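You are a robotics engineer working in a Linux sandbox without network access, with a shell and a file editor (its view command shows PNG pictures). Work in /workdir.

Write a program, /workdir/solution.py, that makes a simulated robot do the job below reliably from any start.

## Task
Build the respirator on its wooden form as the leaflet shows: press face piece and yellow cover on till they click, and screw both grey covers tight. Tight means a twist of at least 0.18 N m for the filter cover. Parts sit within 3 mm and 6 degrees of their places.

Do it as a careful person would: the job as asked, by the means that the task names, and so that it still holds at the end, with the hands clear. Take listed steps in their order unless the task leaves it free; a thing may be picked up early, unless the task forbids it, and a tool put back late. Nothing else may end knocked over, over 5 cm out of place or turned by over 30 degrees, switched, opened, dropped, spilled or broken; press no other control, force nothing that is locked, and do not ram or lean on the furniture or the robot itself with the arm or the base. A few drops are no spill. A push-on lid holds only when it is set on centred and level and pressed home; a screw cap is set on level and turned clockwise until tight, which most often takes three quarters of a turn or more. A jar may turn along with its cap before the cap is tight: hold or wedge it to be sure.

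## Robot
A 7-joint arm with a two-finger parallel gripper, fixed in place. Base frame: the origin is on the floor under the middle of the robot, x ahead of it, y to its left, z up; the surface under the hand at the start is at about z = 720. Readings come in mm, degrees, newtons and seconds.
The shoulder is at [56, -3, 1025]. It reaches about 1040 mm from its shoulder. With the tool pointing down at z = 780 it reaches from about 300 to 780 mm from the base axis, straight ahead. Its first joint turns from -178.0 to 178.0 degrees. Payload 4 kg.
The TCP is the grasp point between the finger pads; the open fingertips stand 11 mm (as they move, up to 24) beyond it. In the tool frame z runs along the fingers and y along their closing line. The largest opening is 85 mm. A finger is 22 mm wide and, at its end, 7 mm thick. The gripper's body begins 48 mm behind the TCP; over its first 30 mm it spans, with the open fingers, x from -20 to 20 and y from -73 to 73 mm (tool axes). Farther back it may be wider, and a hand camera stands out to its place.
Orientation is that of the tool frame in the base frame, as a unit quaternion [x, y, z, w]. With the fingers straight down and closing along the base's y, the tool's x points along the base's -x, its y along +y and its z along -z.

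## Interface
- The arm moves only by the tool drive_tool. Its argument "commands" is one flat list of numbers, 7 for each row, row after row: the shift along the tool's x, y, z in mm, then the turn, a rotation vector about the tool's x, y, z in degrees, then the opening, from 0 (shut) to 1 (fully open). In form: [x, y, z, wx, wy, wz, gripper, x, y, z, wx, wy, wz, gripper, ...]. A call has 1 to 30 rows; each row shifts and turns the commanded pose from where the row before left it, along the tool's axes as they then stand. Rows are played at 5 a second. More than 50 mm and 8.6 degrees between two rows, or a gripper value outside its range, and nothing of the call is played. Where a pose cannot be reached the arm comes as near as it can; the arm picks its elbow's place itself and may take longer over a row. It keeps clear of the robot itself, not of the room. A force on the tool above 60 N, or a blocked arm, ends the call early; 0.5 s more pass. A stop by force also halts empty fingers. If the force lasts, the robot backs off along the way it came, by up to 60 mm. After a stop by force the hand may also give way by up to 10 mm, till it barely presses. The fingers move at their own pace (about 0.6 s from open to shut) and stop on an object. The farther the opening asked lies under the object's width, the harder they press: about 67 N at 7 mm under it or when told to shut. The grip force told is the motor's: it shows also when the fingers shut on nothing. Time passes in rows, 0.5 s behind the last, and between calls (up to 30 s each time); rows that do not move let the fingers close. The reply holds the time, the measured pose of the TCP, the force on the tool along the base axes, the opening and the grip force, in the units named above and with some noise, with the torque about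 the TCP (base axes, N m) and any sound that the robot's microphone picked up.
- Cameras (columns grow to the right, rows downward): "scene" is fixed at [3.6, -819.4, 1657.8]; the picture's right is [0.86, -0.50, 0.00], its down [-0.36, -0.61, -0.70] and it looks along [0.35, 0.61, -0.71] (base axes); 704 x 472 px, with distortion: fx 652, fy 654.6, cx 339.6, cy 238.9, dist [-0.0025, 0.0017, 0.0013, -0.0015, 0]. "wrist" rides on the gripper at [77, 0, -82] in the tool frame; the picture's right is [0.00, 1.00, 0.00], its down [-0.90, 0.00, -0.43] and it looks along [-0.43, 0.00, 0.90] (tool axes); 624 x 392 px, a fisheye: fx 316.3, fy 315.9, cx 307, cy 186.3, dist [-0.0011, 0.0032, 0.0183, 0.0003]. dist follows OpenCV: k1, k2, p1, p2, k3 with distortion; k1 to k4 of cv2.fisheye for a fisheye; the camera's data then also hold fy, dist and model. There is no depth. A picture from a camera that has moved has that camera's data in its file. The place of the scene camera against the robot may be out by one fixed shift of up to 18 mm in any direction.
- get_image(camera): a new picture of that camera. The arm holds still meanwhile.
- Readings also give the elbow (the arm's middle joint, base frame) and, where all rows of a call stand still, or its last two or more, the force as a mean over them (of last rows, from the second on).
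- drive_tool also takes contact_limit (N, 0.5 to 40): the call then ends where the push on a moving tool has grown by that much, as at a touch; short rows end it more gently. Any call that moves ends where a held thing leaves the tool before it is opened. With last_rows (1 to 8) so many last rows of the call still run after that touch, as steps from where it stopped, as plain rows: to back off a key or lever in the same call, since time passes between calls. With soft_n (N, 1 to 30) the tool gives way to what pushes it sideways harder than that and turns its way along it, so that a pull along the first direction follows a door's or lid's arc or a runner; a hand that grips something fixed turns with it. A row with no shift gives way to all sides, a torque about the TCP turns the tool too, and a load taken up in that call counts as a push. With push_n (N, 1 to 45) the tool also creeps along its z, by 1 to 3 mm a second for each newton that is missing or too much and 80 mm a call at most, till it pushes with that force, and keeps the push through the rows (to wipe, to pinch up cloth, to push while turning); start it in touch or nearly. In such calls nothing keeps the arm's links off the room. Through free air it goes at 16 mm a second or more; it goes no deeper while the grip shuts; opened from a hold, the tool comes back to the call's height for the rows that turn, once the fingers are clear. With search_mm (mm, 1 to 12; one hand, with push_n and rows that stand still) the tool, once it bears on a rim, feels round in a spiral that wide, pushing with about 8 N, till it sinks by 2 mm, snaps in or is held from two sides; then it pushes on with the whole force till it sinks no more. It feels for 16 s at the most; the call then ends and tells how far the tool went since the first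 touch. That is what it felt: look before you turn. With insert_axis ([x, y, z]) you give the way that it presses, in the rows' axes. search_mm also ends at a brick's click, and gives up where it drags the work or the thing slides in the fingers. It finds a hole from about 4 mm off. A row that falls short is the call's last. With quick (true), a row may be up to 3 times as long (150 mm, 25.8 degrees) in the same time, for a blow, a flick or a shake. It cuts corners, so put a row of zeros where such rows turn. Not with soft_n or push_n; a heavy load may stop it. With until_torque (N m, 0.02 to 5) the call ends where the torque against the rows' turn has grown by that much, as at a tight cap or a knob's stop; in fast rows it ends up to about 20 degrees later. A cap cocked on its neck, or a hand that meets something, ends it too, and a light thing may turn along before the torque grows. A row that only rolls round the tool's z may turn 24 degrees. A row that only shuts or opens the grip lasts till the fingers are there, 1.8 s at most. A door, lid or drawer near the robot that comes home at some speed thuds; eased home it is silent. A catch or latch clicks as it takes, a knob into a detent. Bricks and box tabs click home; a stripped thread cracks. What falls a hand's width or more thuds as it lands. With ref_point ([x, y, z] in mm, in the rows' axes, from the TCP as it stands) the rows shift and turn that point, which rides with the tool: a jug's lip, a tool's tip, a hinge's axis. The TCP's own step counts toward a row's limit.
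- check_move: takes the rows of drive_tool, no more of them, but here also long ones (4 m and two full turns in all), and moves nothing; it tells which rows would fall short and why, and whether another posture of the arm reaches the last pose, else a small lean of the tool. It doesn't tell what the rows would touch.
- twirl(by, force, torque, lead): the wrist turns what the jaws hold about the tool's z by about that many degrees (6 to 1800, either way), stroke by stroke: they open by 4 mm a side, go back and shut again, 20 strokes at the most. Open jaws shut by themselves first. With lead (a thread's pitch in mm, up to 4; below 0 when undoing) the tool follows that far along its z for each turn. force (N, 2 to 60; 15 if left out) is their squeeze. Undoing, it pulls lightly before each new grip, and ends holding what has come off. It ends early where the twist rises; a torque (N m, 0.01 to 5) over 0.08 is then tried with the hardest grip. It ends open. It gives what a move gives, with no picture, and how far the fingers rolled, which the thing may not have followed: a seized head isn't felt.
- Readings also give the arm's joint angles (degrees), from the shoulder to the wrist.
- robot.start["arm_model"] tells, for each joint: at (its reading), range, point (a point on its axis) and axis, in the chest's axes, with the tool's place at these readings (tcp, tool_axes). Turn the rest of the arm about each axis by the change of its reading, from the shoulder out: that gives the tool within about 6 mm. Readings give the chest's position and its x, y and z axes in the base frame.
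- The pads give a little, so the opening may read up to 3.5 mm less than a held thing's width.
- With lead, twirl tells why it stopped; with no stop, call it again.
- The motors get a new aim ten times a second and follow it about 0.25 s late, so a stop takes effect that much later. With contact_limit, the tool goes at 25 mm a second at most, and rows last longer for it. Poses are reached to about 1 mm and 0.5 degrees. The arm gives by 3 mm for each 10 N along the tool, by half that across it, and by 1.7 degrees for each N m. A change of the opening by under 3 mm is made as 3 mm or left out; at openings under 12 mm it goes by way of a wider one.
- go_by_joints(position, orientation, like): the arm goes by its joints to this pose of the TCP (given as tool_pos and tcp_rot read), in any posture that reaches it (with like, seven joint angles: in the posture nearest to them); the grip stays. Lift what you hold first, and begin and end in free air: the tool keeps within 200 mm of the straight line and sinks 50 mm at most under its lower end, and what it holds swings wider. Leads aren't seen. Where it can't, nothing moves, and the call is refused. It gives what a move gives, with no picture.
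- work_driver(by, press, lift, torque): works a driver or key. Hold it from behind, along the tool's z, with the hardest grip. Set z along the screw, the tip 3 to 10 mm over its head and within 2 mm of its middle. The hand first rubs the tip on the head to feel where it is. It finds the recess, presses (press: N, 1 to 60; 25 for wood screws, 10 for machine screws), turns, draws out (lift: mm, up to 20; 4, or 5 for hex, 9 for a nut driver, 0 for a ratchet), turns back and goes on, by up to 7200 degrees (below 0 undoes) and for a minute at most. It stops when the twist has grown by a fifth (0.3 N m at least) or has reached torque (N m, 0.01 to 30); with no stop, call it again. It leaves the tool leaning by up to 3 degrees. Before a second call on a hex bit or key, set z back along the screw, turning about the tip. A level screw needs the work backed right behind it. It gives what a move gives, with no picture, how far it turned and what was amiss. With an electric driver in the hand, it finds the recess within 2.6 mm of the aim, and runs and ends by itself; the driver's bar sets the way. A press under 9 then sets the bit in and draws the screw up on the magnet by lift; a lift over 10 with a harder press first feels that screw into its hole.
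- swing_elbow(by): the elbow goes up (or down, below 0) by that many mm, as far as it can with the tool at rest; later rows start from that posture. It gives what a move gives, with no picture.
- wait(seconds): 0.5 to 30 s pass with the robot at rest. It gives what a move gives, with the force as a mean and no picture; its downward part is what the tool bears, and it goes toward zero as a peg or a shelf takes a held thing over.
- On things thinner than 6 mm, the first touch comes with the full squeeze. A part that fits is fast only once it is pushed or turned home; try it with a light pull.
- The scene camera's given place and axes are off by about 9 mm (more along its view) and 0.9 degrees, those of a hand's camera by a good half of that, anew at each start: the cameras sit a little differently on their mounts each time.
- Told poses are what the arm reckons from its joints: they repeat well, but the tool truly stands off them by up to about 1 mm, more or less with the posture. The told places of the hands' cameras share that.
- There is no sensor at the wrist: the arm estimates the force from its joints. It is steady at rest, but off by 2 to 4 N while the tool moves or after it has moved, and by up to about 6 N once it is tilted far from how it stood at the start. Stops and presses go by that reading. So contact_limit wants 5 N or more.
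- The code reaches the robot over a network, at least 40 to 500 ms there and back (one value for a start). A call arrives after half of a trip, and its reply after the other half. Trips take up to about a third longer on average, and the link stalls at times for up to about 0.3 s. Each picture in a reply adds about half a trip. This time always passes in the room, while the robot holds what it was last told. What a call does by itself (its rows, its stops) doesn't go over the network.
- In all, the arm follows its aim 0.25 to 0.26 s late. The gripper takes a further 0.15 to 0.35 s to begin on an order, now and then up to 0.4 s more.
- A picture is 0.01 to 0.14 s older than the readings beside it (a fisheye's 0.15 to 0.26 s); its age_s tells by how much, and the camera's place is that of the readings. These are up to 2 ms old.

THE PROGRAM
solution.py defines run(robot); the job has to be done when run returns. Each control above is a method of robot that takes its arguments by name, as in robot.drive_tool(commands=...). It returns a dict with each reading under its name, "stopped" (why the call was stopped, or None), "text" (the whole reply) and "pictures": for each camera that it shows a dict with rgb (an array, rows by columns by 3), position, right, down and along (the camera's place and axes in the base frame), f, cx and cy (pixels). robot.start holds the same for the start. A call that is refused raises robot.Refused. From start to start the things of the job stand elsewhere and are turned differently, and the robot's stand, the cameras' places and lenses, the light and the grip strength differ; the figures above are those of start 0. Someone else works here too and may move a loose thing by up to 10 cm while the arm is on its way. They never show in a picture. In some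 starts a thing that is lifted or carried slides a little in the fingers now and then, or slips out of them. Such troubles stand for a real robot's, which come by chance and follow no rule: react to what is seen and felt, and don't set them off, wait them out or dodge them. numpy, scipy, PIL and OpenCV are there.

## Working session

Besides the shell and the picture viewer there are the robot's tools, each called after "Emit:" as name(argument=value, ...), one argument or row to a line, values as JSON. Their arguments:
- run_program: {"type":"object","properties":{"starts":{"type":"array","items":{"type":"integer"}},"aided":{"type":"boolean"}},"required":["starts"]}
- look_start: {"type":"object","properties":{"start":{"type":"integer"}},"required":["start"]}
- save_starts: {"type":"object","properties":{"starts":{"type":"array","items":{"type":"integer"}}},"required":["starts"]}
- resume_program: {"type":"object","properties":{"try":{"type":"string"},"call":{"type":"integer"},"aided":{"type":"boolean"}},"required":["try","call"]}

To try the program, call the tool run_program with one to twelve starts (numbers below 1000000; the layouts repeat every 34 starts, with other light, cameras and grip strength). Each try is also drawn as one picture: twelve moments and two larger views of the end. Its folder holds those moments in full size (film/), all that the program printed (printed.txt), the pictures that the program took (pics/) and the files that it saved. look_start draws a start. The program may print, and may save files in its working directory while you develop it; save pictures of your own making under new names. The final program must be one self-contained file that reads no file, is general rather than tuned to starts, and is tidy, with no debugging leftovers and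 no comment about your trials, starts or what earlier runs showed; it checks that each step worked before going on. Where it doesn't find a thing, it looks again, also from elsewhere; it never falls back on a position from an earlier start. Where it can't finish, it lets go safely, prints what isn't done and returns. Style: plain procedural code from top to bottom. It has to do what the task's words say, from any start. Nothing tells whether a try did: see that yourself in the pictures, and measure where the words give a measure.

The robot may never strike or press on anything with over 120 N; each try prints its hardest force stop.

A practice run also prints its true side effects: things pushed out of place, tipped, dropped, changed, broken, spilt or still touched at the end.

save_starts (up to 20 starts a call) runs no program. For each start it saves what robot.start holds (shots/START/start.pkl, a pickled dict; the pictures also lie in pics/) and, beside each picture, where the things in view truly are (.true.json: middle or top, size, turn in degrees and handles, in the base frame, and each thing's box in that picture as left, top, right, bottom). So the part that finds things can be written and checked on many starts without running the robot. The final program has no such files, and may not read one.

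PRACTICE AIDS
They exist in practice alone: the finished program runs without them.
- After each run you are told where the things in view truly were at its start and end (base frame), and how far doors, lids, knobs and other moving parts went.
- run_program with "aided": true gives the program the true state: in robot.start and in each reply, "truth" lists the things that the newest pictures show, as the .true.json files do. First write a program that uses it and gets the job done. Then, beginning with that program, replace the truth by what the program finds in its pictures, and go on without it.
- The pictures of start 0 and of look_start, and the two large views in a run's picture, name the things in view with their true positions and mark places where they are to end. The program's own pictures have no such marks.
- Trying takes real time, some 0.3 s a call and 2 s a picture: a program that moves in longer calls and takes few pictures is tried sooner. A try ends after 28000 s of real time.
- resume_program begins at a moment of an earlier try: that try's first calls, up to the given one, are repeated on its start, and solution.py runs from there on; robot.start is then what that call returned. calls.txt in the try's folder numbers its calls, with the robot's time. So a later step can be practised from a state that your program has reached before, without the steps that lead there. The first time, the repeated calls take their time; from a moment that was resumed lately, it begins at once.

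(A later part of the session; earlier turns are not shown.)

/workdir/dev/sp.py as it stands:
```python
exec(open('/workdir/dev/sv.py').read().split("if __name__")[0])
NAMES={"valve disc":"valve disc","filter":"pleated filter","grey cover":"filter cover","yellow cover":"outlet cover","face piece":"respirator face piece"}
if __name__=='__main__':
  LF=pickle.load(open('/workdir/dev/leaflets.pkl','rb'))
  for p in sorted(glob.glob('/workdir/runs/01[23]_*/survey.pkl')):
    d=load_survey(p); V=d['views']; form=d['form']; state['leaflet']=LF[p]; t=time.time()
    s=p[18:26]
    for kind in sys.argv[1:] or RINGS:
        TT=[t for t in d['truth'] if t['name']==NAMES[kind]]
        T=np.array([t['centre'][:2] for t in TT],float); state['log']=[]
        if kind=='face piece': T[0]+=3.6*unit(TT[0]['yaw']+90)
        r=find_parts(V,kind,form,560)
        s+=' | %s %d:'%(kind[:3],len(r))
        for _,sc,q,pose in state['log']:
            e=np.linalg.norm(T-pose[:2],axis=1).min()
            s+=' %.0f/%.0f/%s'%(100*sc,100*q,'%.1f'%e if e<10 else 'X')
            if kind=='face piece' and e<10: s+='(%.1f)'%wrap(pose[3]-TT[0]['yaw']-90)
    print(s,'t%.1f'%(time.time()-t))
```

Emit:
run_program(
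  starts=[121,136,137,138,139,140],
  aided=true,
)

```text
start 121: the program ran to its end; ended at 685 s after 420 calls; force stops 0; side effects: none; picture: runs/054_start121/film.png
truly, at the start (base frame, mm): valve disc middle [206.0, 605.0, 729.0], turned 129.0 degrees; valve disc middle [655.0, 479.0, 729.0], turned -117.0 degrees; valve disc middle [588.0, 520.0, 729.0], turned -153.0 degrees; pleated filter middle [452.0, 261.0, 731.0], turned 120.0 degrees; pleated filter middle [374.0, 284.0, 731.0], turned -134.0 degrees; respirator face piece middle [373.0, 535.0, 751.0], turned -161.0 degrees; filter cover middle [573.0, 130.0, 732.0], turned 82.0 degrees; filter cover middle [692.0, 162.0, 732.0], turned 102.0 degrees; outlet cover middle [677.0, 322.0, 731.0], turned 170.0 degrees; glove pack middle [771.0, 92.0, 739.0], turned 44.0 degrees
truly, at the end (base frame, mm): valve disc middle [501.0, 360.0, 788.0], turned 11.0 degrees; pleated filter middle [507.0, 429.0, 794.0], turned 121.0 degrees; pleated filter middle [570.0, 366.0, 794.0], turned -132.0 degrees; respirator face piece middle [536.0, 395.0, 764.0], turned -45.0 degrees; filter cover middle [508.0, 429.0, 796.0], turned 99.0 degrees; filter cover middle [570.0, 366.0, 796.0], turned 122.0 degrees; outlet cover middle [502.0, 361.0, 790.0], turned -173.0 degrees; respirator leaflet middle [774.0, 577.0, 853.0], turned -39.0 degrees; glove pack middle [771.0, 92.0, 739.0], turned 44.0 degrees
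truly, parts that move: brown carton left bottom flap turns from 90 (shut) to 0 (open) degrees: 0 at the start, 0 to 0 on the way, 0 at the end; brown carton left wall turns from 90 (shut) to 0 (open) degrees: 2 at the start, 2 to 2 on the way, 2 at the end; brown carton front bottom flap turns from 90 (shut) to 0 (open) degrees: 0 at the start, 0 to 0 on the way, 0 at the end
KNOCKED valve disc 2 [ 18.1 -17.3] during filter
Beginning again with the filter: knock.
A part that was put on before is no longer in its place.
The respirator is built.
mount [ 3.2 -3.6 -2.2 -0.1 -0.5  0. ] form [537.2 395.2  44.8]

start 136: the program ran to its end; ended at 856 s after 496 calls; force stops 0; side effects: none; picture: runs/054_start136/film.png
truly, at the start (base frame, mm): valve disc middle [599.0, 97.0, 729.0], turned 122.0 degrees; valve disc middle [400.0, -53.0, 729.0], turned -160.0 degrees; valve disc middle [445.0, 33.0, 729.0], turned 155.0 degrees; pleated filter middle [331.0, -163.0, 731.0], turned 156.0 degrees; pleated filter middle [447.0, -358.0, 731.0], turned -121.0 degrees; respirator face piece middle [409.0, 180.0, 751.0], turned -54.0 degrees; filter cover middle [595.0, -256.0, 732.0], turned 29.0 degrees; filter cover middle [342.0, -276.0, 732.0], turned -161.0 degrees; outlet cover middle [582.0, -371.0, 731.0], turned -10.0 degrees; glove pack middle [460.0, -480.0, 739.0], turned -1.0 degrees; thermometer box middle [460.0, -580.0, 740.0], turned 1.0 degrees
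truly, at the end (base frame, mm): valve disc middle [460.0, -99.0, 788.0], turned 103.0 degrees; pleated filter middle [513.0, -57.0, 794.0], turned -174.0 degrees; pleated filter middle [512.0, -144.0, 794.0], turned -100.0 degrees; respirator face piece middle [509.0, -100.0, 764.0], turned -91.0 degrees; filter cover middle [513.0, -56.0, 796.0], turned 42.0 degrees; filter cover middle [511.0, -144.0, 796.0], turned -130.0 degrees; outlet cover middle [460.0, -100.0, 790.0], turned 26.0 degrees; respirator leaflet middle [787.0, -115.0, 853.0], turned -100.0 degrees; glove pack middle [460.0, -480.0, 739.0], turned -1.0 degrees
truly, parts that move: brown carton left bottom flap turns from 90 (shut) to 0 (open) degrees: 0 at the start, 0 to 0 on the way, 0 at the end
KNOCKED valve disc 2 [-59.7  -6.4] during filter
Beginning again with the filter: knock.
A part that was put on before is no longer in its place.
Beginning again with the filter: the filter did not sink into its place.
The respirator is built.
mount [-3.2  1.  18.2 -0.6  0.   0. ] form [ 510.3 -100.   360. ]

start 137: the program ran to its end; ended at 1015 s after 548 calls; force stops 0; side effects: none; picture: runs/054_start137/film.png
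truly, at the start (base frame, mm): valve disc middle [445.0, 584.0, 729.0], turned -40.0 degrees; valve disc middle [520.0, 489.0, 729.0], turned 114.0 degrees; valve disc middle [425.0, 226.0, 729.0], turned -135.0 degrees; pleated filter middle [563.0, 108.0, 731.0], turned -21.0 degrees; pleated filter middle [676.0, 133.0, 731.0], turned -78.0 degrees; respirator face piece middle [356.0, 439.0, 751.0], turned 121.0 degrees; filter cover middle [629.0, 17.0, 732.0], turned 0.0 degrees; filter cover middle [597.0, 196.0, 732.0], turned -64.0 degrees; outlet cover middle [728.0, 256.0, 731.0], turned -52.0 degrees
truly, at the end (base frame, mm): valve disc middle [537.0, 325.0, 788.0], turned -54.0 degrees; pleated filter middle [604.0, 330.0, 794.0], turned 56.0 degrees; pleated filter middle [543.0, 394.0, 794.0], turned -46.0 degrees; respirator face piece middle [572.0, 360.0, 764.0], turned -46.0 degrees; filter cover middle [605.0, 330.0, 796.0], turned 24.0 degrees; filter cover middle [544.0, 394.0, 796.0], turned -80.0 degrees; outlet cover middle [537.0, 326.0, 790.0], turned -28.0 degrees; respirator leaflet middle [710.0, 612.0, 853.0], turned -46.0 degrees; glove pack middle [806.0, 57.0, 739.0], turned 44.0 degrees
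truly, parts that move: brown carton left wall turns from 90 (shut) to 0 (open) degrees: 2 at the start, 2 to 2 on the way, 2 at the end; brown carton left bottom flap turns from 90 (shut) to 0 (open) degrees: 0 at the start, 0 to 0 on the way, 0 at the end; brown carton left top flap turns from 90 (shut) to 0 (open) degrees: 0 at the start, 0 to 0 on the way, 0 at the end; brown carton front top flap turns from 90 (shut) to 0 (open) degrees: 0 at the start, 0 to 0 on the way, 0 at the end; brown carton front bottom flap turns from 90 (shut) to 0 (open) degrees: 0 at the start, 0 to 0 on the way, 0 at the end
Beginning again with the face piece: the held thing left the tool.
Beginning again with the valve disc: the valve disc has moved in the fingers.
KNOCKED filter 1 [59.9 -2.8] during grey cover
Beginning again with the grey cover: knock.
A part that was put on before is no longer in its place.
Beginning again with the yellow cover: the held thing left the tool.
The respirator is built.
mount [ 5.2  2.9 -6.4  0.1 -0.4 -0.5] form [571.7 360.   44.9]

start 138: the program ran to its end; ended at 348 s after 196 calls; force stops 0; side effects: none; picture: runs/054_start138/film.png
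truly, at the start (base frame, mm): valve disc middle [498.0, 536.0, 729.0], turned -130.0 degrees; valve disc middle [487.0, 715.0, 729.0], turned -132.0 degrees; valve disc middle [432.0, 496.0, 729.0], turned -38.0 degrees; pleated filter middle [387.0, 358.0, 731.0], turned -168.0 degrees; pleated filter middle [714.0, 177.0, 731.0], turned -20.0 degrees; respirator face piece middle [248.0, 534.0, 751.0], turned 51.0 degrees; filter cover middle [574.0, 245.0, 732.0], turned -96.0 degrees; filter cover middle [839.0, 311.0, 732.0], turned 108.0 degrees; outlet cover middle [649.0, 287.0, 731.0], turned -22.0 degrees; respirator leaflet middle [682.0, 560.0, 853.0], turned -44.0 degrees
truly, at the end (base frame, mm): valve disc middle [570.0, 367.0, 788.0], turned -156.0 degrees; valve disc middle [479.0, 469.0, 730.0], turned -11.0 degrees; valve disc middle [507.0, 429.0, 788.0], turned 4.0 degrees; pleated filter middle [387.0, 358.0, 731.0], turned -168.0 degrees; pleated filter middle [714.0, 177.0, 731.0], turned -20.0 degrees; respirator face piece middle [537.0, 395.0, 764.0], turned -45.0 degrees; filter cover middle [574.0, 245.0, 732.0], turned -96.0 degrees; filter cover middle [839.0, 311.0, 732.0], turned 108.0 degrees; outlet cover middle [649.0, 287.0, 731.0], turned -22.0 degrees; respirator leaflet middle [682.0, 560.0, 853.0], turned -44.0 degrees
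truly, parts that move: brown carton left bottom flap turns from 90 (shut) to 0 (open) degrees: 0 at the start, 0 to 0 on the way, 0 at the end; brown carton left wall turns from 90 (shut) to 0 (open) degrees: 2 at the start, 2 to 2 on the way, 2 at the end; brown carton left top flap turns from 90 (shut) to 0 (open) degrees: 0 at the start, 0 to 0 on the way, 0 at the end; brown carton front bottom flap turns from 90 (shut) to 0 (open) degrees: 0 at the start, 0 to 0 on the way, 0 at the end
Beginning again with the valve disc: the held thing left the tool.
Stopped: a valve disc is missing. Not put on: valve disc, filter, filter, grey cover, grey cover, yellow cover.
mount [ 3.7 -1.4  1.  -0.2 -0.3 -1.2] form [537.6 395.5  44.9]

start 139: the program ran to its end; ended at 980 s after 519 calls; force stops 0; side effects: none; picture: runs/054_start139/film.png
truly, at the start (base frame, mm): valve disc middle [433.0, 464.0, 729.0], turned 19.0 degrees; valve disc middle [276.0, 515.0, 729.0], turned 59.0 degrees; valve disc middle [364.0, 164.0, 729.0], turned -125.0 degrees; pleated filter middle [624.0, 218.0, 731.0], turned -52.0 degrees; pleated filter middle [441.0, 129.0, 731.0], turned 21.0 degrees; respirator face piece middle [265.0, 358.0, 751.0], turned 40.0 degrees; filter cover middle [737.0, 148.0, 732.0], turned -4.0 degrees; filter cover middle [558.0, 128.0, 732.0], turned 48.0 degrees; outlet cover middle [581.0, 406.0, 731.0], turned 47.0 degrees; glove pack middle [735.0, -14.0, 739.0], turned 44.0 degrees; respirator leaflet middle [761.0, 421.0, 853.0], turned -45.0 degrees
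truly, at the end (base frame, mm): valve disc middle [467.0, 255.0, 788.0], turned 38.0 degrees; pleated filter middle [473.0, 323.0, 794.0], turned -28.0 degrees; pleated filter middle [535.0, 260.0, 794.0], turned 58.0 degrees; respirator face piece middle [501.0, 289.0, 764.0], turned -45.0 degrees; filter cover middle [534.0, 260.0, 796.0], turned 21.0 degrees; filter cover middle [472.0, 323.0, 796.0], turned 58.0 degrees; outlet cover middle [466.0, 255.0, 790.0], turned 84.0 degrees; respirator leaflet middle [761.0, 421.0, 853.0], turned -45.0 degrees; glove pack middle [735.0, -14.0, 739.0], turned 44.0 degrees
truly, parts that move: brown carton left bottom flap turns from 90 (shut) to 0 (open) degrees: 0 at the start, 0 to 0 on the way, 0 at the end; brown carton left wall turns from 90 (shut) to 0 (open) degrees: 2 at the start, 2 to 2 on the way, 2 at the end; brown carton front bottom flap turns from 90 (shut) to 0 (open) degrees: 0 at the start, 0 to 0 on the way, 0 at the end
KNOCKED filter 1 [-8.7 -5. ] during grey cover
Beginning again with the grey cover: knock.
A part that was put on before is no longer in its place.
Beginning again with the grey cover: the grey cover slipped out of the fingers.
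The respirator is built.
mount [-1.4  2.6  1.7 -0.3 -0.4  0.1] form [502.3 290.2  45. ]

start 140: the program ran to its end; ended at 711 s after 421 calls; force stops 0; side effects: none; picture: runs/054_start140/film.png
truly, at the start (base frame, mm): valve disc middle [315.0, 575.0, 729.0], turned 166.0 degrees; valve disc middle [349.0, 212.0, 729.0], turned 89.0 degrees; valve disc middle [425.0, 539.0, 729.0], turned 45.0 degrees; pleated filter middle [448.0, 235.0, 731.0], turned 68.0 degrees; pleated filter middle [602.0, 304.0, 731.0], turned -52.0 degrees; respirator face piece middle [288.0, 393.0, 751.0], turned -30.0 degrees; filter cover middle [612.0, 425.0, 732.0], turned -114.0 degrees; filter cover middle [699.0, 266.0, 732.0], turned -158.0 degrees; outlet cover middle [546.0, 207.0, 731.0], turned 134.0 degrees
truly, at the end (base frame, mm): valve disc middle [431.0, 361.0, 788.0], turned 120.0 degrees; pleated filter middle [437.0, 429.0, 794.0], turned 81.0 degrees; pleated filter middle [499.0, 367.0, 794.0], turned -36.0 degrees; respirator face piece middle [466.0, 395.0, 764.0], turned -45.0 degrees; filter cover middle [437.0, 429.0, 796.0], turned -114.0 degrees; filter cover middle [499.0, 366.0, 796.0], turned -144.0 degrees; outlet cover middle [431.0, 361.0, 790.0], turned 157.0 degrees; respirator leaflet middle [651.0, 624.0, 853.0], turned -46.0 degrees; glove pack middle [700.0, 92.0, 739.0], turned 44.0 degrees
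truly, parts that move: brown carton left top flap turns from 90 (shut) to 0 (open) degrees: 0 at the start, 0 to 0 on the way, 0 at the end; brown carton left wall turns from 90 (shut) to 0 (open) degrees: 2 at the start, 2 to 2 on the way, 2 at the end; brown carton front top flap turns from 90 (shut) to 0 (open) degrees: 0 at the start, 0 to 0 on the way, 0 at the end; brown carton left bottom flap turns from 90 (shut) to 0 (open) degrees: 0 at the start, 0 to 0 on the way, 0 at the end
KNOCKED valve disc 2 [-51.9 -30.1] during filter
Beginning again with the filter: knock.
A part that was put on before is no longer in its place.
The respirator is built.
mount [  3.6  -1.6 -10.5  -0.5  -0.5   0.2] form [466.3 395.9  45.2]
```

```bash
cd /workdir && cat dev/L && dev/L runs/054_start138/log.txt | tail -60; cat src/p5b_lie.py
```

```text
#!/bin/bash
grep -vE "   fit|found|plan_grip|held truth|suspects|free_spot|how_it_lies| approach.*->| build.*None| grip .*None|changed by as much" $1 | sed -E 's/ +/ /g; s/array//g' | cut -c1-${2:-200}
 27.6 calibrate [[540. 395. 720. 45. 0. 0.]] -> [{},{},{},{},{}]
 51.2 find_leaflet [[[{},{},{}],[{},{},{}]]] -> [609. 491.3 720. 46. 214.1]
 55.7 parts {'face piece': 1, 'valve disc': 3, 'filter': 2, 'grey cover': 2, 'yellow cover': 1} [268. 571.9 564.3]
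 79.6 width face piece 43.2 36.0
 88.5 check_hold [{}] -> 2.15
 94.0 probe face piece -0.30 0.50 [-0.1 0.1] [-0.1, -1.4, 0.1]
 98.6 touch face piece -0.9
 98.6 lower [face piece,None] -> True
 101.7 reply [539.1 397.2 807.4] F [-7.3, -8.4, 22.0] Tz 0.14 w 43.5 | | snap []
 105.2 press [] -> True
 113.3 inspect [face piece,None] -> [[538.7 396.6 733.2 45. -0.2 0.4],True]
 113.3 placed truth [537.0, 395.0, 764.0] 0 [733.0, 795.0]
 132.0 width valve disc 6.3 34.8
 136.7 check_hold [{}] -> 0.73
 139.6 reply [506.6 427.5 821. ] F [-0.3, -0.2, 2.2] Tz 0.42 w 6.3 | | None []
 143.0 probe valve disc 0.10 -0.30 [0.1 0.3] [0.0, -2.0, 0.2]
 144.7 lower [valve disc,0] -> True
 153.2 inspect [valve disc,0] -> [[507.5 428.3 781. 45. -0.7 1.3],True]
 153.2 placed truth [507.0, 429.0, 788.0] 0 [779.0, 797.0]
 171.2 width valve disc 6.9 34.6
 175.9 check_hold [{}] -> 1.17
 182.1 probe valve disc 0.10 -0.50 [0.2 0.2] [-0.5, -1.4, 1.3]
 183.8 lower [valve disc,1] -> True
 192.2 inspect [valve disc,1] -> [[570.1 366. 780.8 45.1 -1.4 1.3],True]
 192.2 placed truth [570.0, 367.0, 788.0] 0 [779.0, 797.0]
 214.8 width valve disc 6.3 34.5
 221.6 reply [497.8 398.8 865.2] F [0.8, -1.5, 1.9] Tz 0.01 w 0.0 | in row 10: the held thing left the tool | thud []
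 221.6 set_down [-36.01] RAISES Setback('the held thing left the tool')
 255.9 EXAMINE valve disc 34 guess [478.3 473.5 712. ] got None truth ([479.0, 469.0, 730.0], 108)
 339.9 recover [valve disc] RAISES Unfinished('a valve disc is missing')
 339.9 build [valve disc,2] RAISES Unfinished('a valve disc is missing')
# ---------------------------------------------------------------- finding how a fallen part lies

@lru_cache(maxsize=None)
def solid_outline(kind, slant):
    """Points and tangents on the edges of a small part, seen from so many degrees off its axis toward its x."""
    tubes, middle = SOLIDS[kind][:2]
    eye = np.array([unit(slant)[1], 0, unit(slant)[0]])
    rings = sorted({(radius, height) for tube in tubes for radius in tube[:2] if radius for height in tube[2:]})
    edges = [[*(radius * unit(angle)), height, *unit(angle + 90), 0] for radius, height in rings
             for angle in np.linspace(0, 360, int(12 + 1.2 * radius), endpoint=False)]
    edges += [[0, side * outer, height, 0, 0, 1] for _, outer, low, high in tubes for side in (-1, 1)
              for height in np.arange(low + 1, high, 3 / eye[0].clip(0.01)) if eye[0] > 0.2]
    points, tangents = np.hsplit(np.array(edges), 2)
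    rays = points[:, None] + np.arange(0.5, 70, 0.5)[:, None] * eye
    radius, height = np.linalg.norm(rays[..., :2], axis=-1), rays[..., 2]
    grille = [(0, tubes[0][0], *tubes[-1][2:])] if "cover" in kind else []
    hidden = np.any([(radius > 1.01 * inner) & (radius < outer - 0.1) & (height > low + 0.1) & (height < high - 0.1)
                     for inner, outer, low, high in tubes + grille], axis=(0, 2))
    return points[~hidden] - middle * UP, tangents[~hidden]


def edge_field(view, colour, blur):
    """The direction, as a doubled angle, and the certainty of the edges in and around a colour."""
    def directions(image, faint):
        smooth = cv2.GaussianBlur(image, (0, 0), 0.7)
        slope = np.atleast_3d(cv2.Sobel(smooth, -1, 1, 0) + 1j * cv2.Sobel(smooth, -1, 0, 1)) / 8
        return (slope ** 2).sum(axis=2) / ((np.abs(slope) ** 2).sum(axis=2) + faint ** 2)

    mask = coloured(view, colour)
    field = directions(view["tone"], 0.02) * cv2.dilate(mask, np.ones((5, 5)))
    if colour != "grey":
        field = (field + directions(mask, 0.15)) / 2
    field *= open_part(view)
    return cv2.GaussianBlur(np.dstack([field.real, field.imag]).astype(np.float32), (0, 0), blur)


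def best_middle(views, fields, kind, middles, axis):
    """Of many middles, that at which a part with a given axis matches best: score, middle, axis."""
    centre, scores = middles.mean(axis=0), 0
    for view, field in zip(views, fields):
        eye = camera_pose(view)[0] - centre
        aside = np.cross(axis, eye) + 1e-6
        frame = np.array([np.cross(aside, axis), aside, axis])
        frame /= np.linalg.norm(frame, axis=1, keepdims=True)
        points, tangents = solid_outline(kind, 2 * round(bearing([axis @ eye, np.linalg.norm(aside)]) / 2))
        pixels = project(view, centre + np.array([points, points + tangents]) @ frame)
        along = (pixels[1] - pixels[0]) @ [1, 1j]
        wanted = -along ** 2 / (np.abs(along) * np.abs(along).max() + 1e-9)
        shifts = project(view, middles)
        found = sample(field, pixels[0] + (shifts - shifts[len(shifts) // 2])[:, None])
        agreement = found[..., 0] @ wanted.real + found[..., 1] @ wanted.imag
        scores = scores + agreement / np.sqrt(100 * np.abs(wanted).sum())
    return scores.max() / len(views), middles[scores.argmax()], axis


def lattice(halves, step):
    return np.stack(np.meshgrid(*[np.arange(-half, half + 0.01, step) for half in halves]), axis=-1).reshape(-1, 3)


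def middles_near(kind, guess, axis):
    """Where the middle of a part with a given axis may be: off the form, it has to rest on the table."""
    tubes, height = SOLIDS[kind][:2]
    half = 3 * round(3 + tubes[0][1] / 4.5)
    if kind == "cup" or on_board(guess, 30):
        return guess[:3] + height * UP + lattice((half - 3, half - 3, 24), 3)
    resting = max(outer * np.hypot(*axis[:2]) + (height - end) * axis[2] for _, outer, *ends in tubes for end in ends)
    return np.array([*guess[:2], TABLE + resting + 6]) + lattice((half, half, 6), 3)


def how_it_lies(views, kind, guess):
    """The pose of a small part that may lie any way up near a place, and how well it matches."""
    def sphere(count):
        heights = np.linspace(1, -1, count)
        axes = np.column_stack([*(np.sqrt(1 - heights ** 2) * unit(137.508 * np.arange(count))), heights])
        return axes[heights >= {"valve disc": -0.75, "filter": -0.05, "cup": 0.6}.get(kind, -1)]

    _, height, colour, least = SOLIDS[kind]
    rough, sharp = ([edge_field(view, colour, blur) for view in views] for blur in (1.8, 0.8))
    found = [best_middle(views, rough, kind, middles_near(kind, guess, axis), axis) for axis in sphere(200)]
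    found = [best_middle(views, sharp, kind, middle + lattice((3, 3, 3), 1), other)
             for _, middle, axis in sorted(found, key=lambda each: -each[0])[:10]
             for other in sphere(1500) if abs(other @ axis) > np.cos(np.radians(12))]
    score, middle, axis = max(found, key=lambda each: each[0])
    tilt = Rotation.align_vectors(axis, UP)[0].as_rotvec(degrees=True)
    return np.array([*(middle - height * axis), 0, *tilt[:2]]), score / least


def on_the_table(place, margin):
    depth, aside, _ = by_leaflet(place[:3])
    within = np.linalg.norm(place[:2] - state["shoulder"][:2]) < 900 and (depth < 0 or aside > 0)
    return within and min(from_ends(place) - 25, state["table"][0] + by_form(place)[0]) > margin


def suspects(views, kind, place, half):
    """Rough poses of what looks like a part at any height, other than those known, the likeliest first."""
    known = [pose[:2] for pose in state["parts"][kind]]
    known += [socket_pose(socket)[:2] for built, socket in state["built"] if built == kind]
    found = [each for foot in range(-8, 80, 12) for each in spot(views, kind, place, half, TABLE + foot)]
    if kind == "grey cover":
        found += [each for foot in (0, 16) for each in spot(views, "grey lump", place, half, TABLE + foot)]
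    poses = []
    for _, pose in sorted(found, key=lambda each: np.linalg.norm(each[1][:2] - place[:2]) / 2000 - each[0]):
        if on_the_table(pose, 20) and (pose[2] < TABLE + 35 or on_board(pose, 30)):
            if all(np.linalg.norm(pose[:2] - other) > 22 for other in known):
                known.append(pose[:2])
                poses.append(pose)
    return poses


def look_around(kind, pose):
    """Three close pictures of a place, from sides that show it well and lie far apart."""
    def worth(chosen):
        turns, shown, sights = (np.array(each) for each in zip(*chosen))
        distances = np.linalg.norm(sights, axis=1, keepdims=True)
        spread = np.linalg.norm(sights / distances - np.roll(sights / distances, 1, axis=0), axis=1)
        return np.prod(shown + 0.05) * np.sqrt(spread + 0.05).sum() / distances.sum() / (1 + np.abs(turns).max() / 2000)

    height = max(TABLE + (160 if kind == "face piece" else 125), pose[2] + 75)
    rise(height)
    now, stands, distance = look(), [], 0.6 * (height + 70 - pose[2])
    patch = plan_grid(pose, 60 if kind == "face piece" else 30, 10, pose[2] + 10)
    for turn in range(-165, 166, 15):
        heading = outward(pose) + turn
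        hand = viewpoint(pose[:2] - distance * unit(heading), height, heading), tool_axes(heading), now["hand"][2]
        view = {**now, "hand": hand, "told_axes": hand[1] @ now["hand"][1].T @ now["told_axes"]}
        stands.append((turn, in_sight(view, patch).mean(), camera_pose(view)[0] - pose[:3]))
    headings = [outward(pose) + turn for turn, _, _ in max(combinations(stands, 3), key=worth)]
    return [look_from(pose[:2] - distance * unit(heading), height, heading)
            for heading in headings[::1 if state["heading"] < outward(state["aim"]) else -1]]


def how_face_lies(views, guess):
    """The pose of a face piece that may lie askew near a place, found by its cups, and how well it matches."""
    found = [each for foot in range(-8, 60, 8) for each in spot(views, "face piece", guess, 130, TABLE + foot)]
    score, guess = max(found, key=lambda each: each[0], default=(0, guess))
    cups, matches = zip(*[how_it_lies(views, "cup", np.array([*beside(guess, 0, left), guess[2] + 8]))
                          for left in (CUP_APART, -CUP_APART)])
    ups = np.array([pose_axes(cup)[:, 2] for cup in cups])
    left, right = np.array(cups)[:, :3] + SOLIDS["cup"][1] * ups
    if score < 0.5 or abs(np.linalg.norm(left - right) - 2 * CUP_APART) > 5:
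        return guess, 0
    axes = Rotation.align_vectors([left - right, ups.sum(axis=0)], np.eye(3)[1:])[0].as_matrix()
    pose = as_pose((left + right) / 2 - SOLIDS["cup"][1] * axes[:, 2], axes)
    return fit(views, "face piece", pose, np.diag([3, 3, 3, 3, 4, 4]), reach=3)[0], min(matches)


def is_stray(kind, pose):
    """Whether a part that is seen lies on the table and is none of those known."""
    built = any(np.linalg.norm(pose[:3] - home_pose(*step)[:3]) < 4 for step in state["built"] if step[0] == kind)
    loose = any(np.linalg.norm(pose[:2] - other[:2]) < 10 for other in state["parts"][kind])
    return on_the_table(pose, 10) and not built and not loose


def examine(kind, guess):
    """The pose of the part at a suspect place, or None if there is none, and the pictures taken."""
    views = look_around(kind, guess)
    pose, match = how_face_lies(views, guess) if kind == "face piece" else how_it_lies(views, kind, guess)
    return (pose if match > 1 and is_stray(kind, pose) else None), views


def locate(kind, place):
    """Search for a part that has got away, first near a place, then all over the table."""
    tried = []
    for sweep in range(-1, 3):
        if sweep < 0:
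            rise(TABLE + 280)
            headings = outward(place) + np.array([-90, 0, 90])
            wide = [look_from(place[:2] - 60 * unit(heading), TABLE + 280, heading) for heading in headings]
        else:
            wide = survey(sweep)
        note_room(wide)
        found = suspects(wide, kind, place, 260 if sweep < 0 else 800)
        for guess in [pose for pose in found if all(np.linalg.norm(pose[:2] - other) > 15 for other in tried)][:4]:
            pose, views = examine(kind, guess)
            if pose is not None:
                return pose, views
            tried.append(guess[:2])
        for pose in find_parts(wide, kind, place, 260 if sweep < 0 else 800):
            if is_stray(kind, pose) and not on_board(pose, 20):
                return pose, wide
    raise Unfinished(f"a {kind} is missing")
```

```bash
cd /workdir && awk '$1>=214' runs/054_start138/log.txt | sed -E 's/ +/ /g; s/array//g' | cut -c1-330 | tail -50; ls runs/054_start138; cat dev/ov.py; cat dev/t10.py; cat dev/log.py
```

```text
 214.8 grip [valve disc,[486.7 713.8 720. 0. 0. 0. ],[473.3 709.1 750.5],199.11,7] -> None
 214.8 width valve disc 6.3 34.5
 214.8 free_spot [-36.01] -> [[587.6 115.5],192.35]
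 221.6 reply [497.8 398.8 865.2] F [0.8, -1.5, 1.9] Tz 0.01 w 0.0 | in row 10: the held thing left the tool | thud []
 221.6 set_down [-36.01] RAISES Setback('the held thing left the tool')
 241.4 suspects [[{},{},{}],valve disc,[498.3 398.5 865. ],260] -> [[478.3 473.5 712. 0. 0. 0. ]]
 255.9 how_it_lies [[{},{},{}],valve disc,[478.3 473.5 712. 0. 0. 0. ]] -> [[481.3 476.2 733.2 0. 104.5 -27.3],0.77]
 255.9 EXAMINE valve disc 34 guess [478.3 473.5 712. ] got None truth ([479.0, 469.0, 730.0], 108)
 255.9 found valve disc [30, 31, 32] truth [[570.0, 367.0], [507.0, 429.0]]
 281.9 suspects [[{},{},{},{},{},{},{}],valve disc,[498.3 398.5 865. ],800] -> [[480.8 471. 736. 0. 0. 0. ]]
 281.9 found valve disc [37, 38, 39, 40, 41, 42, 43] truth [[570.0, 367.0], [479.0, 469.0], [507.0, 429.0]]
 310.6 suspects [[{},{},{},{},{},{},{}],valve disc,[498.3 398.5 865. ],800] -> [[480.8 468.5 736. 0. 0. 0. ]]
 310.6 found valve disc [44, 45, 46, 47, 48, 49, 50] truth [[570.0, 367.0], [479.0, 469.0], [507.0, 429.0]]
 339.9 suspects [[{},{},{},{},{},{},{}],valve disc,[498.3 398.5 865. ],800] -> [[478.3 473.5 736. 0. 0. 0. ]]
 339.9 found valve disc [51, 52, 53, 54, 55, 56, 57] truth [[570.0, 367.0], [479.0, 469.0], [507.0, 429.0]]
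 339.9 recover [valve disc] RAISES Unfinished('a valve disc is missing')
 339.9 build [valve disc,2] RAISES Unfinished('a valve disc is missing')
calls.txt
e034.pkl
film
film.png
log.txt
pics
printed.txt
solution.py
v000.pkl
v001.pkl
v002.pkl
v003.pkl
v004.pkl
v005.pkl
v006.pkl
v007.pkl
v008.pkl
v009.pkl
v010.pkl
v011.pkl
v012.pkl
v013.pkl
v014.pkl
v015.pkl
v016.pkl
v017.pkl
v018.pkl
v019.pkl
v020.pkl
v021.pkl
v022.pkl
v023.pkl
v024.pkl
v025.pkl
v026.pkl
v027.pkl
v028.pkl
v029.pkl
v030.pkl
v031.pkl
v032.pkl
v033.pkl
v034.pkl
v035.pkl
v036.pkl
v037.pkl
v038.pkl
v039.pkl
v040.pkl
v041.pkl
v042.pkl
v043.pkl
v044.pkl
v045.pkl
v046.pkl
v047.pkl
v048.pkl
v049.pkl
v050.pkl
v051.pkl
v052.pkl
v053.pkl
v054.pkl
v055.pkl
v056.pkl
v057.pkl
exec(open('/workdir/dev/sp.py').read().split("if __name__=='__main__':\n  LF")[0])
def old_view(f,w=85):
    d=pickle.load(open(f,'rb'))
    state['at']=np.array(d['p']); state['axes']=np.array(d['R']); state['reply']={'grip_width':w}
    return make_view(d['pictures']['wrist'])
def overlay(v,items,scale=3,crop=None,gain=1.0):
    im=(np.clip(v['rgb']*gain,0,1)**0.7*255).astype(np.uint8)[:,:,::-1]
    im=cv2.resize(im,None,fx=scale,fy=scale,interpolation=cv2.INTER_CUBIC); allp=[]
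    for kind,pose in items:
        e=find_edges(v,kind,pose,0.5,1.25); m=misfit(e,pose)
        px=project(v,pose[:3]+e['points']@pose_axes(pose).T); allp.append(px)
        for p,w,mm,s in zip(px,e['weight'],m,e['seen']):
            c=(0,255,0) if w>0.3 and abs(mm)<0.9 else (0,0,255) if s else (255,0,0)
            cv2.circle(im,tuple(np.rint((p+0.5)*scale-0.5).astype(int).tolist()),1,c,-1)
    if crop is None:
        a=np.concatenate(allp); crop=[*np.maximum(a.min(0)-25,0),*(a.max(0)+25)]
    c=(np.array(crop)*scale).astype(int)
    return im[c[1]:c[3],c[0]:c[2]]
def V(run,n):
    d=pickle.load(open(glob.glob(f'/workdir/runs/{run}/v{n:03d}.pkl')[0],'rb'))
    state.update({k:v for k,v in d['st'].items() if v is not None}); state['face']=d['st']['face']
    state['at'],state['axes'],w=d['hand']; state['reply']={'grip_width':w}
    v=make_view(d['pic']); v['truth']=d['truth']; v['n']=n; return v
exec(open('/workdir/dev/ov.py').read())
ims=[]
for n in map(int,sys.argv[2].split(',')):
    v=V(sys.argv[1],n); print(n,v['hand'][0],[(t['name'],t['centre'],t['tilt']) for t in v['truth'] if 'filter cover' in t['name']])
    im=(np.clip(v['rgb'],0,1)**0.7*255).astype(np.uint8)[:,:,::-1].copy(); im=cv2.resize(im,(468,294),interpolation=cv2.INTER_AREA); cv2.putText(im,str(n),(4,16),0,0.6,(0,0,255),2); ims.append(im)
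while len(ims)%3: ims.append(0*ims[0])
cv2.imwrite('dev/t.png',np.vstack([np.hstack(ims[i:i+3]) for i in range(0,len(ims),3)]))


# ======== dev logging
import pickle, traceback
np.set_printoptions(precision=1,suppress=True,linewidth=220)
_NAMES={"valve disc":"valve disc","filter":"pleated filter","grey cover":"filter cover","yellow cover":"outlet cover","face piece":"respirator face piece"}
_dev={'n':0,'truth':[],'log':open('log.txt','w'),'views':[]}
def _p(*a):
    print('%6.1f'%state['reply']['time_s'],*a,file=_dev['log'],flush=True)
def _fmt(x):
    if isinstance(x,dict): return '{}'
    if isinstance(x,np.ndarray) and x.size<=6: return ' '.join(str(x).split())
    if isinstance(x,(float,np.floating)): return '%.2f'%x
    if isinstance(x,(list,tuple)): return '['+','.join(_fmt(y) for y in x[:7])+']'
    if isinstance(x,np.ndarray) and x.size>6: return 'arr'
    return str(x)
def _wrap(name):
    f=globals()[name]
    def g(*a,**k):
        try: r=f(*a,**k)
        except Exception as e:
            _p(name,_fmt(a),'RAISES',repr(e)); raise
        if name=='fit': _p('   fit',a[1],'view',[v.get('n') for v in a[0]],'d',np.round(r[0]-a[2],1),'q %.2f'%r[1]) if len(a[0])<4 and not _dev.get('quiet') else None
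        else: _p(name,_fmt(a),'->',_fmt(r))
        return r
    globals()[name]=g
for _n in 'calibrate find_leaflet plan_grip approach grip check_hold set_down lower press screw twirl unscrew inspect fit build how_it_lies suspects plan_righting recover free_spot'.split():
    if _n in globals(): _wrap(_n)
_grip=grip
def grip(*a,**k):
    try: return _grip(*a,**k)
    finally: _p('   width',a[0],state['reply']['grip_width'],state['reply']['finger_force'])
_survey=take_stock
def take_stock(*a):
    _dev['quiet']=True
    try: return _survey(*a)
    finally: _dev['quiet']=False; _p('parts',str({k:len(v) for k,v in state['parts'].items()}),state['table'])
_fp=find_parts
def find_parts(views,kind,*a):
    q=_dev.get('quiet'); _dev['quiet']=True
    try: r=_fp(views,kind,*a)
    finally: _dev['quiet']=q
    if not q: _p('   found',kind,[v['n'] for v in views],*[p[[0,1,3]] for p in r],'truth',[t['centre'][:2] for t in _dev['truth'] if t['name']==_NAMES[kind] and np.linalg.norm(np.array(t['centre'][:2])-a[0][:2])<150])
    return r
_note=note
def note(reply):
    r=_note(reply)
    if reply.get('stopped') or reply.get('heard') or abs(reply['ft_force'][2])>12 or abs(reply['ft_torque'][2])>0.36: _p('   reply',state['at'],'F',reply['ft_force'],'Tz',reply['ft_torque'][2],'w',reply['grip_width'],'|',(reply.get('stopped') or '').split(';')[0][8:],'|',reply.get('heard'),[l for l in reply['text'].splitlines() if l.startswith(('fingers','search','went','since'))])
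    if 'force on the tool changed' in (reply.get('stopped') or '') and 'held' in state: _p('   touch',state['held'][0],'%.1f'%(held_pose()[2]-TABLE-LEVELS[state['held'][0]][1]))
    return r
def look(camera='wrist'):
    r=listen(state['robot'].get_image(camera=camera)); v=make_view(r['pictures'][camera]); v['n']=_dev['n']; _dev['n']+=1
    _dev['truth']=r.get('truth',[])
    pickle.dump(dict(pic=r['pictures'][camera],hand=v['hand'],truth=_dev['truth'],st={k:state.get(k) for k in('mount','form','face','leaflet','held','sockets','parts','built','links','shoulder','table')}),open('v%03d.pkl'%v['n'],'wb'))
    if 'held' in state and _dev['truth']:
        hp=held_pose(); T=[t for t in _dev['truth'] if t['name']==_NAMES[state['held'][0]]]
        if T:
            t=min(T,key=lambda t:np.linalg.norm(np.array(t['centre'])-hp[:3])); _p('   held truth',t['centre'],t['tilt'],t['foot_top_z'],'believed',hp)
    return v
_insp=inspect
def inspect(kind,socket):
    r=_insp(kind,socket); T=[t for t in _dev['truth'] if t['name']==_NAMES[kind]]
    if T:
        t=min(T,key=lambda t:np.linalg.norm(np.array(t['centre'])-r[0][:3])); _p('   placed truth',t['centre'],t['tilt'],t['foot_top_z'])
    return r
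_exam=examine
def examine(kind,guess):
    _dev['quiet']=True
    try: pose,views=_exam(kind,guess)
    finally: _dev['quiet']=False
    T=[t for n in views for t in pickle.load(open('v%03d.pkl'%n['n'],'rb'))['truth'] if t['name']==_NAMES[kind] and np.linalg.norm(np.array(t['centre'][:2])-guess[:2])<45]
    t=min(T,key=lambda t:np.linalg.norm(np.array(t['centre'][:2])-guess[:2])) if T else None
    pickle.dump(dict(kind=kind,n=views[0]['n'],guess=guess,t=t,pose=pose),open('e%03d.pkl'%views[0]['n'],'wb'))
    half={'valve disc':9,'face piece':31}.get(kind,11)
    _p('EXAMINE',kind,views[0]['n'],'guess',guess[:3],'got',None if pose is None else (pose[:3]+half*pose_axes(pose)[:,2],'tilt %.0f'%np.linalg.norm(pose[4:])),'truth',t and (t['centre'],t['tilt']))
    return pose,views
_run=run
def run(robot):
    try: _run(robot)
    except Exception: traceback.print_exc()
    print('mount',state['mount'],'form',state['form'][[0,1,3]],)

def enters(place, rim):
    lags = []
    for height in (rim + 1.5, rim - 2.2):
        carry([*place, TABLE + height], step=2, rest=2)
        lags.append(state["at"][2] - state["aim"][2])
    _p('   probe',state['held'][0],'%.2f %.2f'%(lags[0],lags[1]-lags[0]),held_pose()[:2]-place,state['reply']['ft_force'])
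    return lags[1] - lags[0] < 0.95
```

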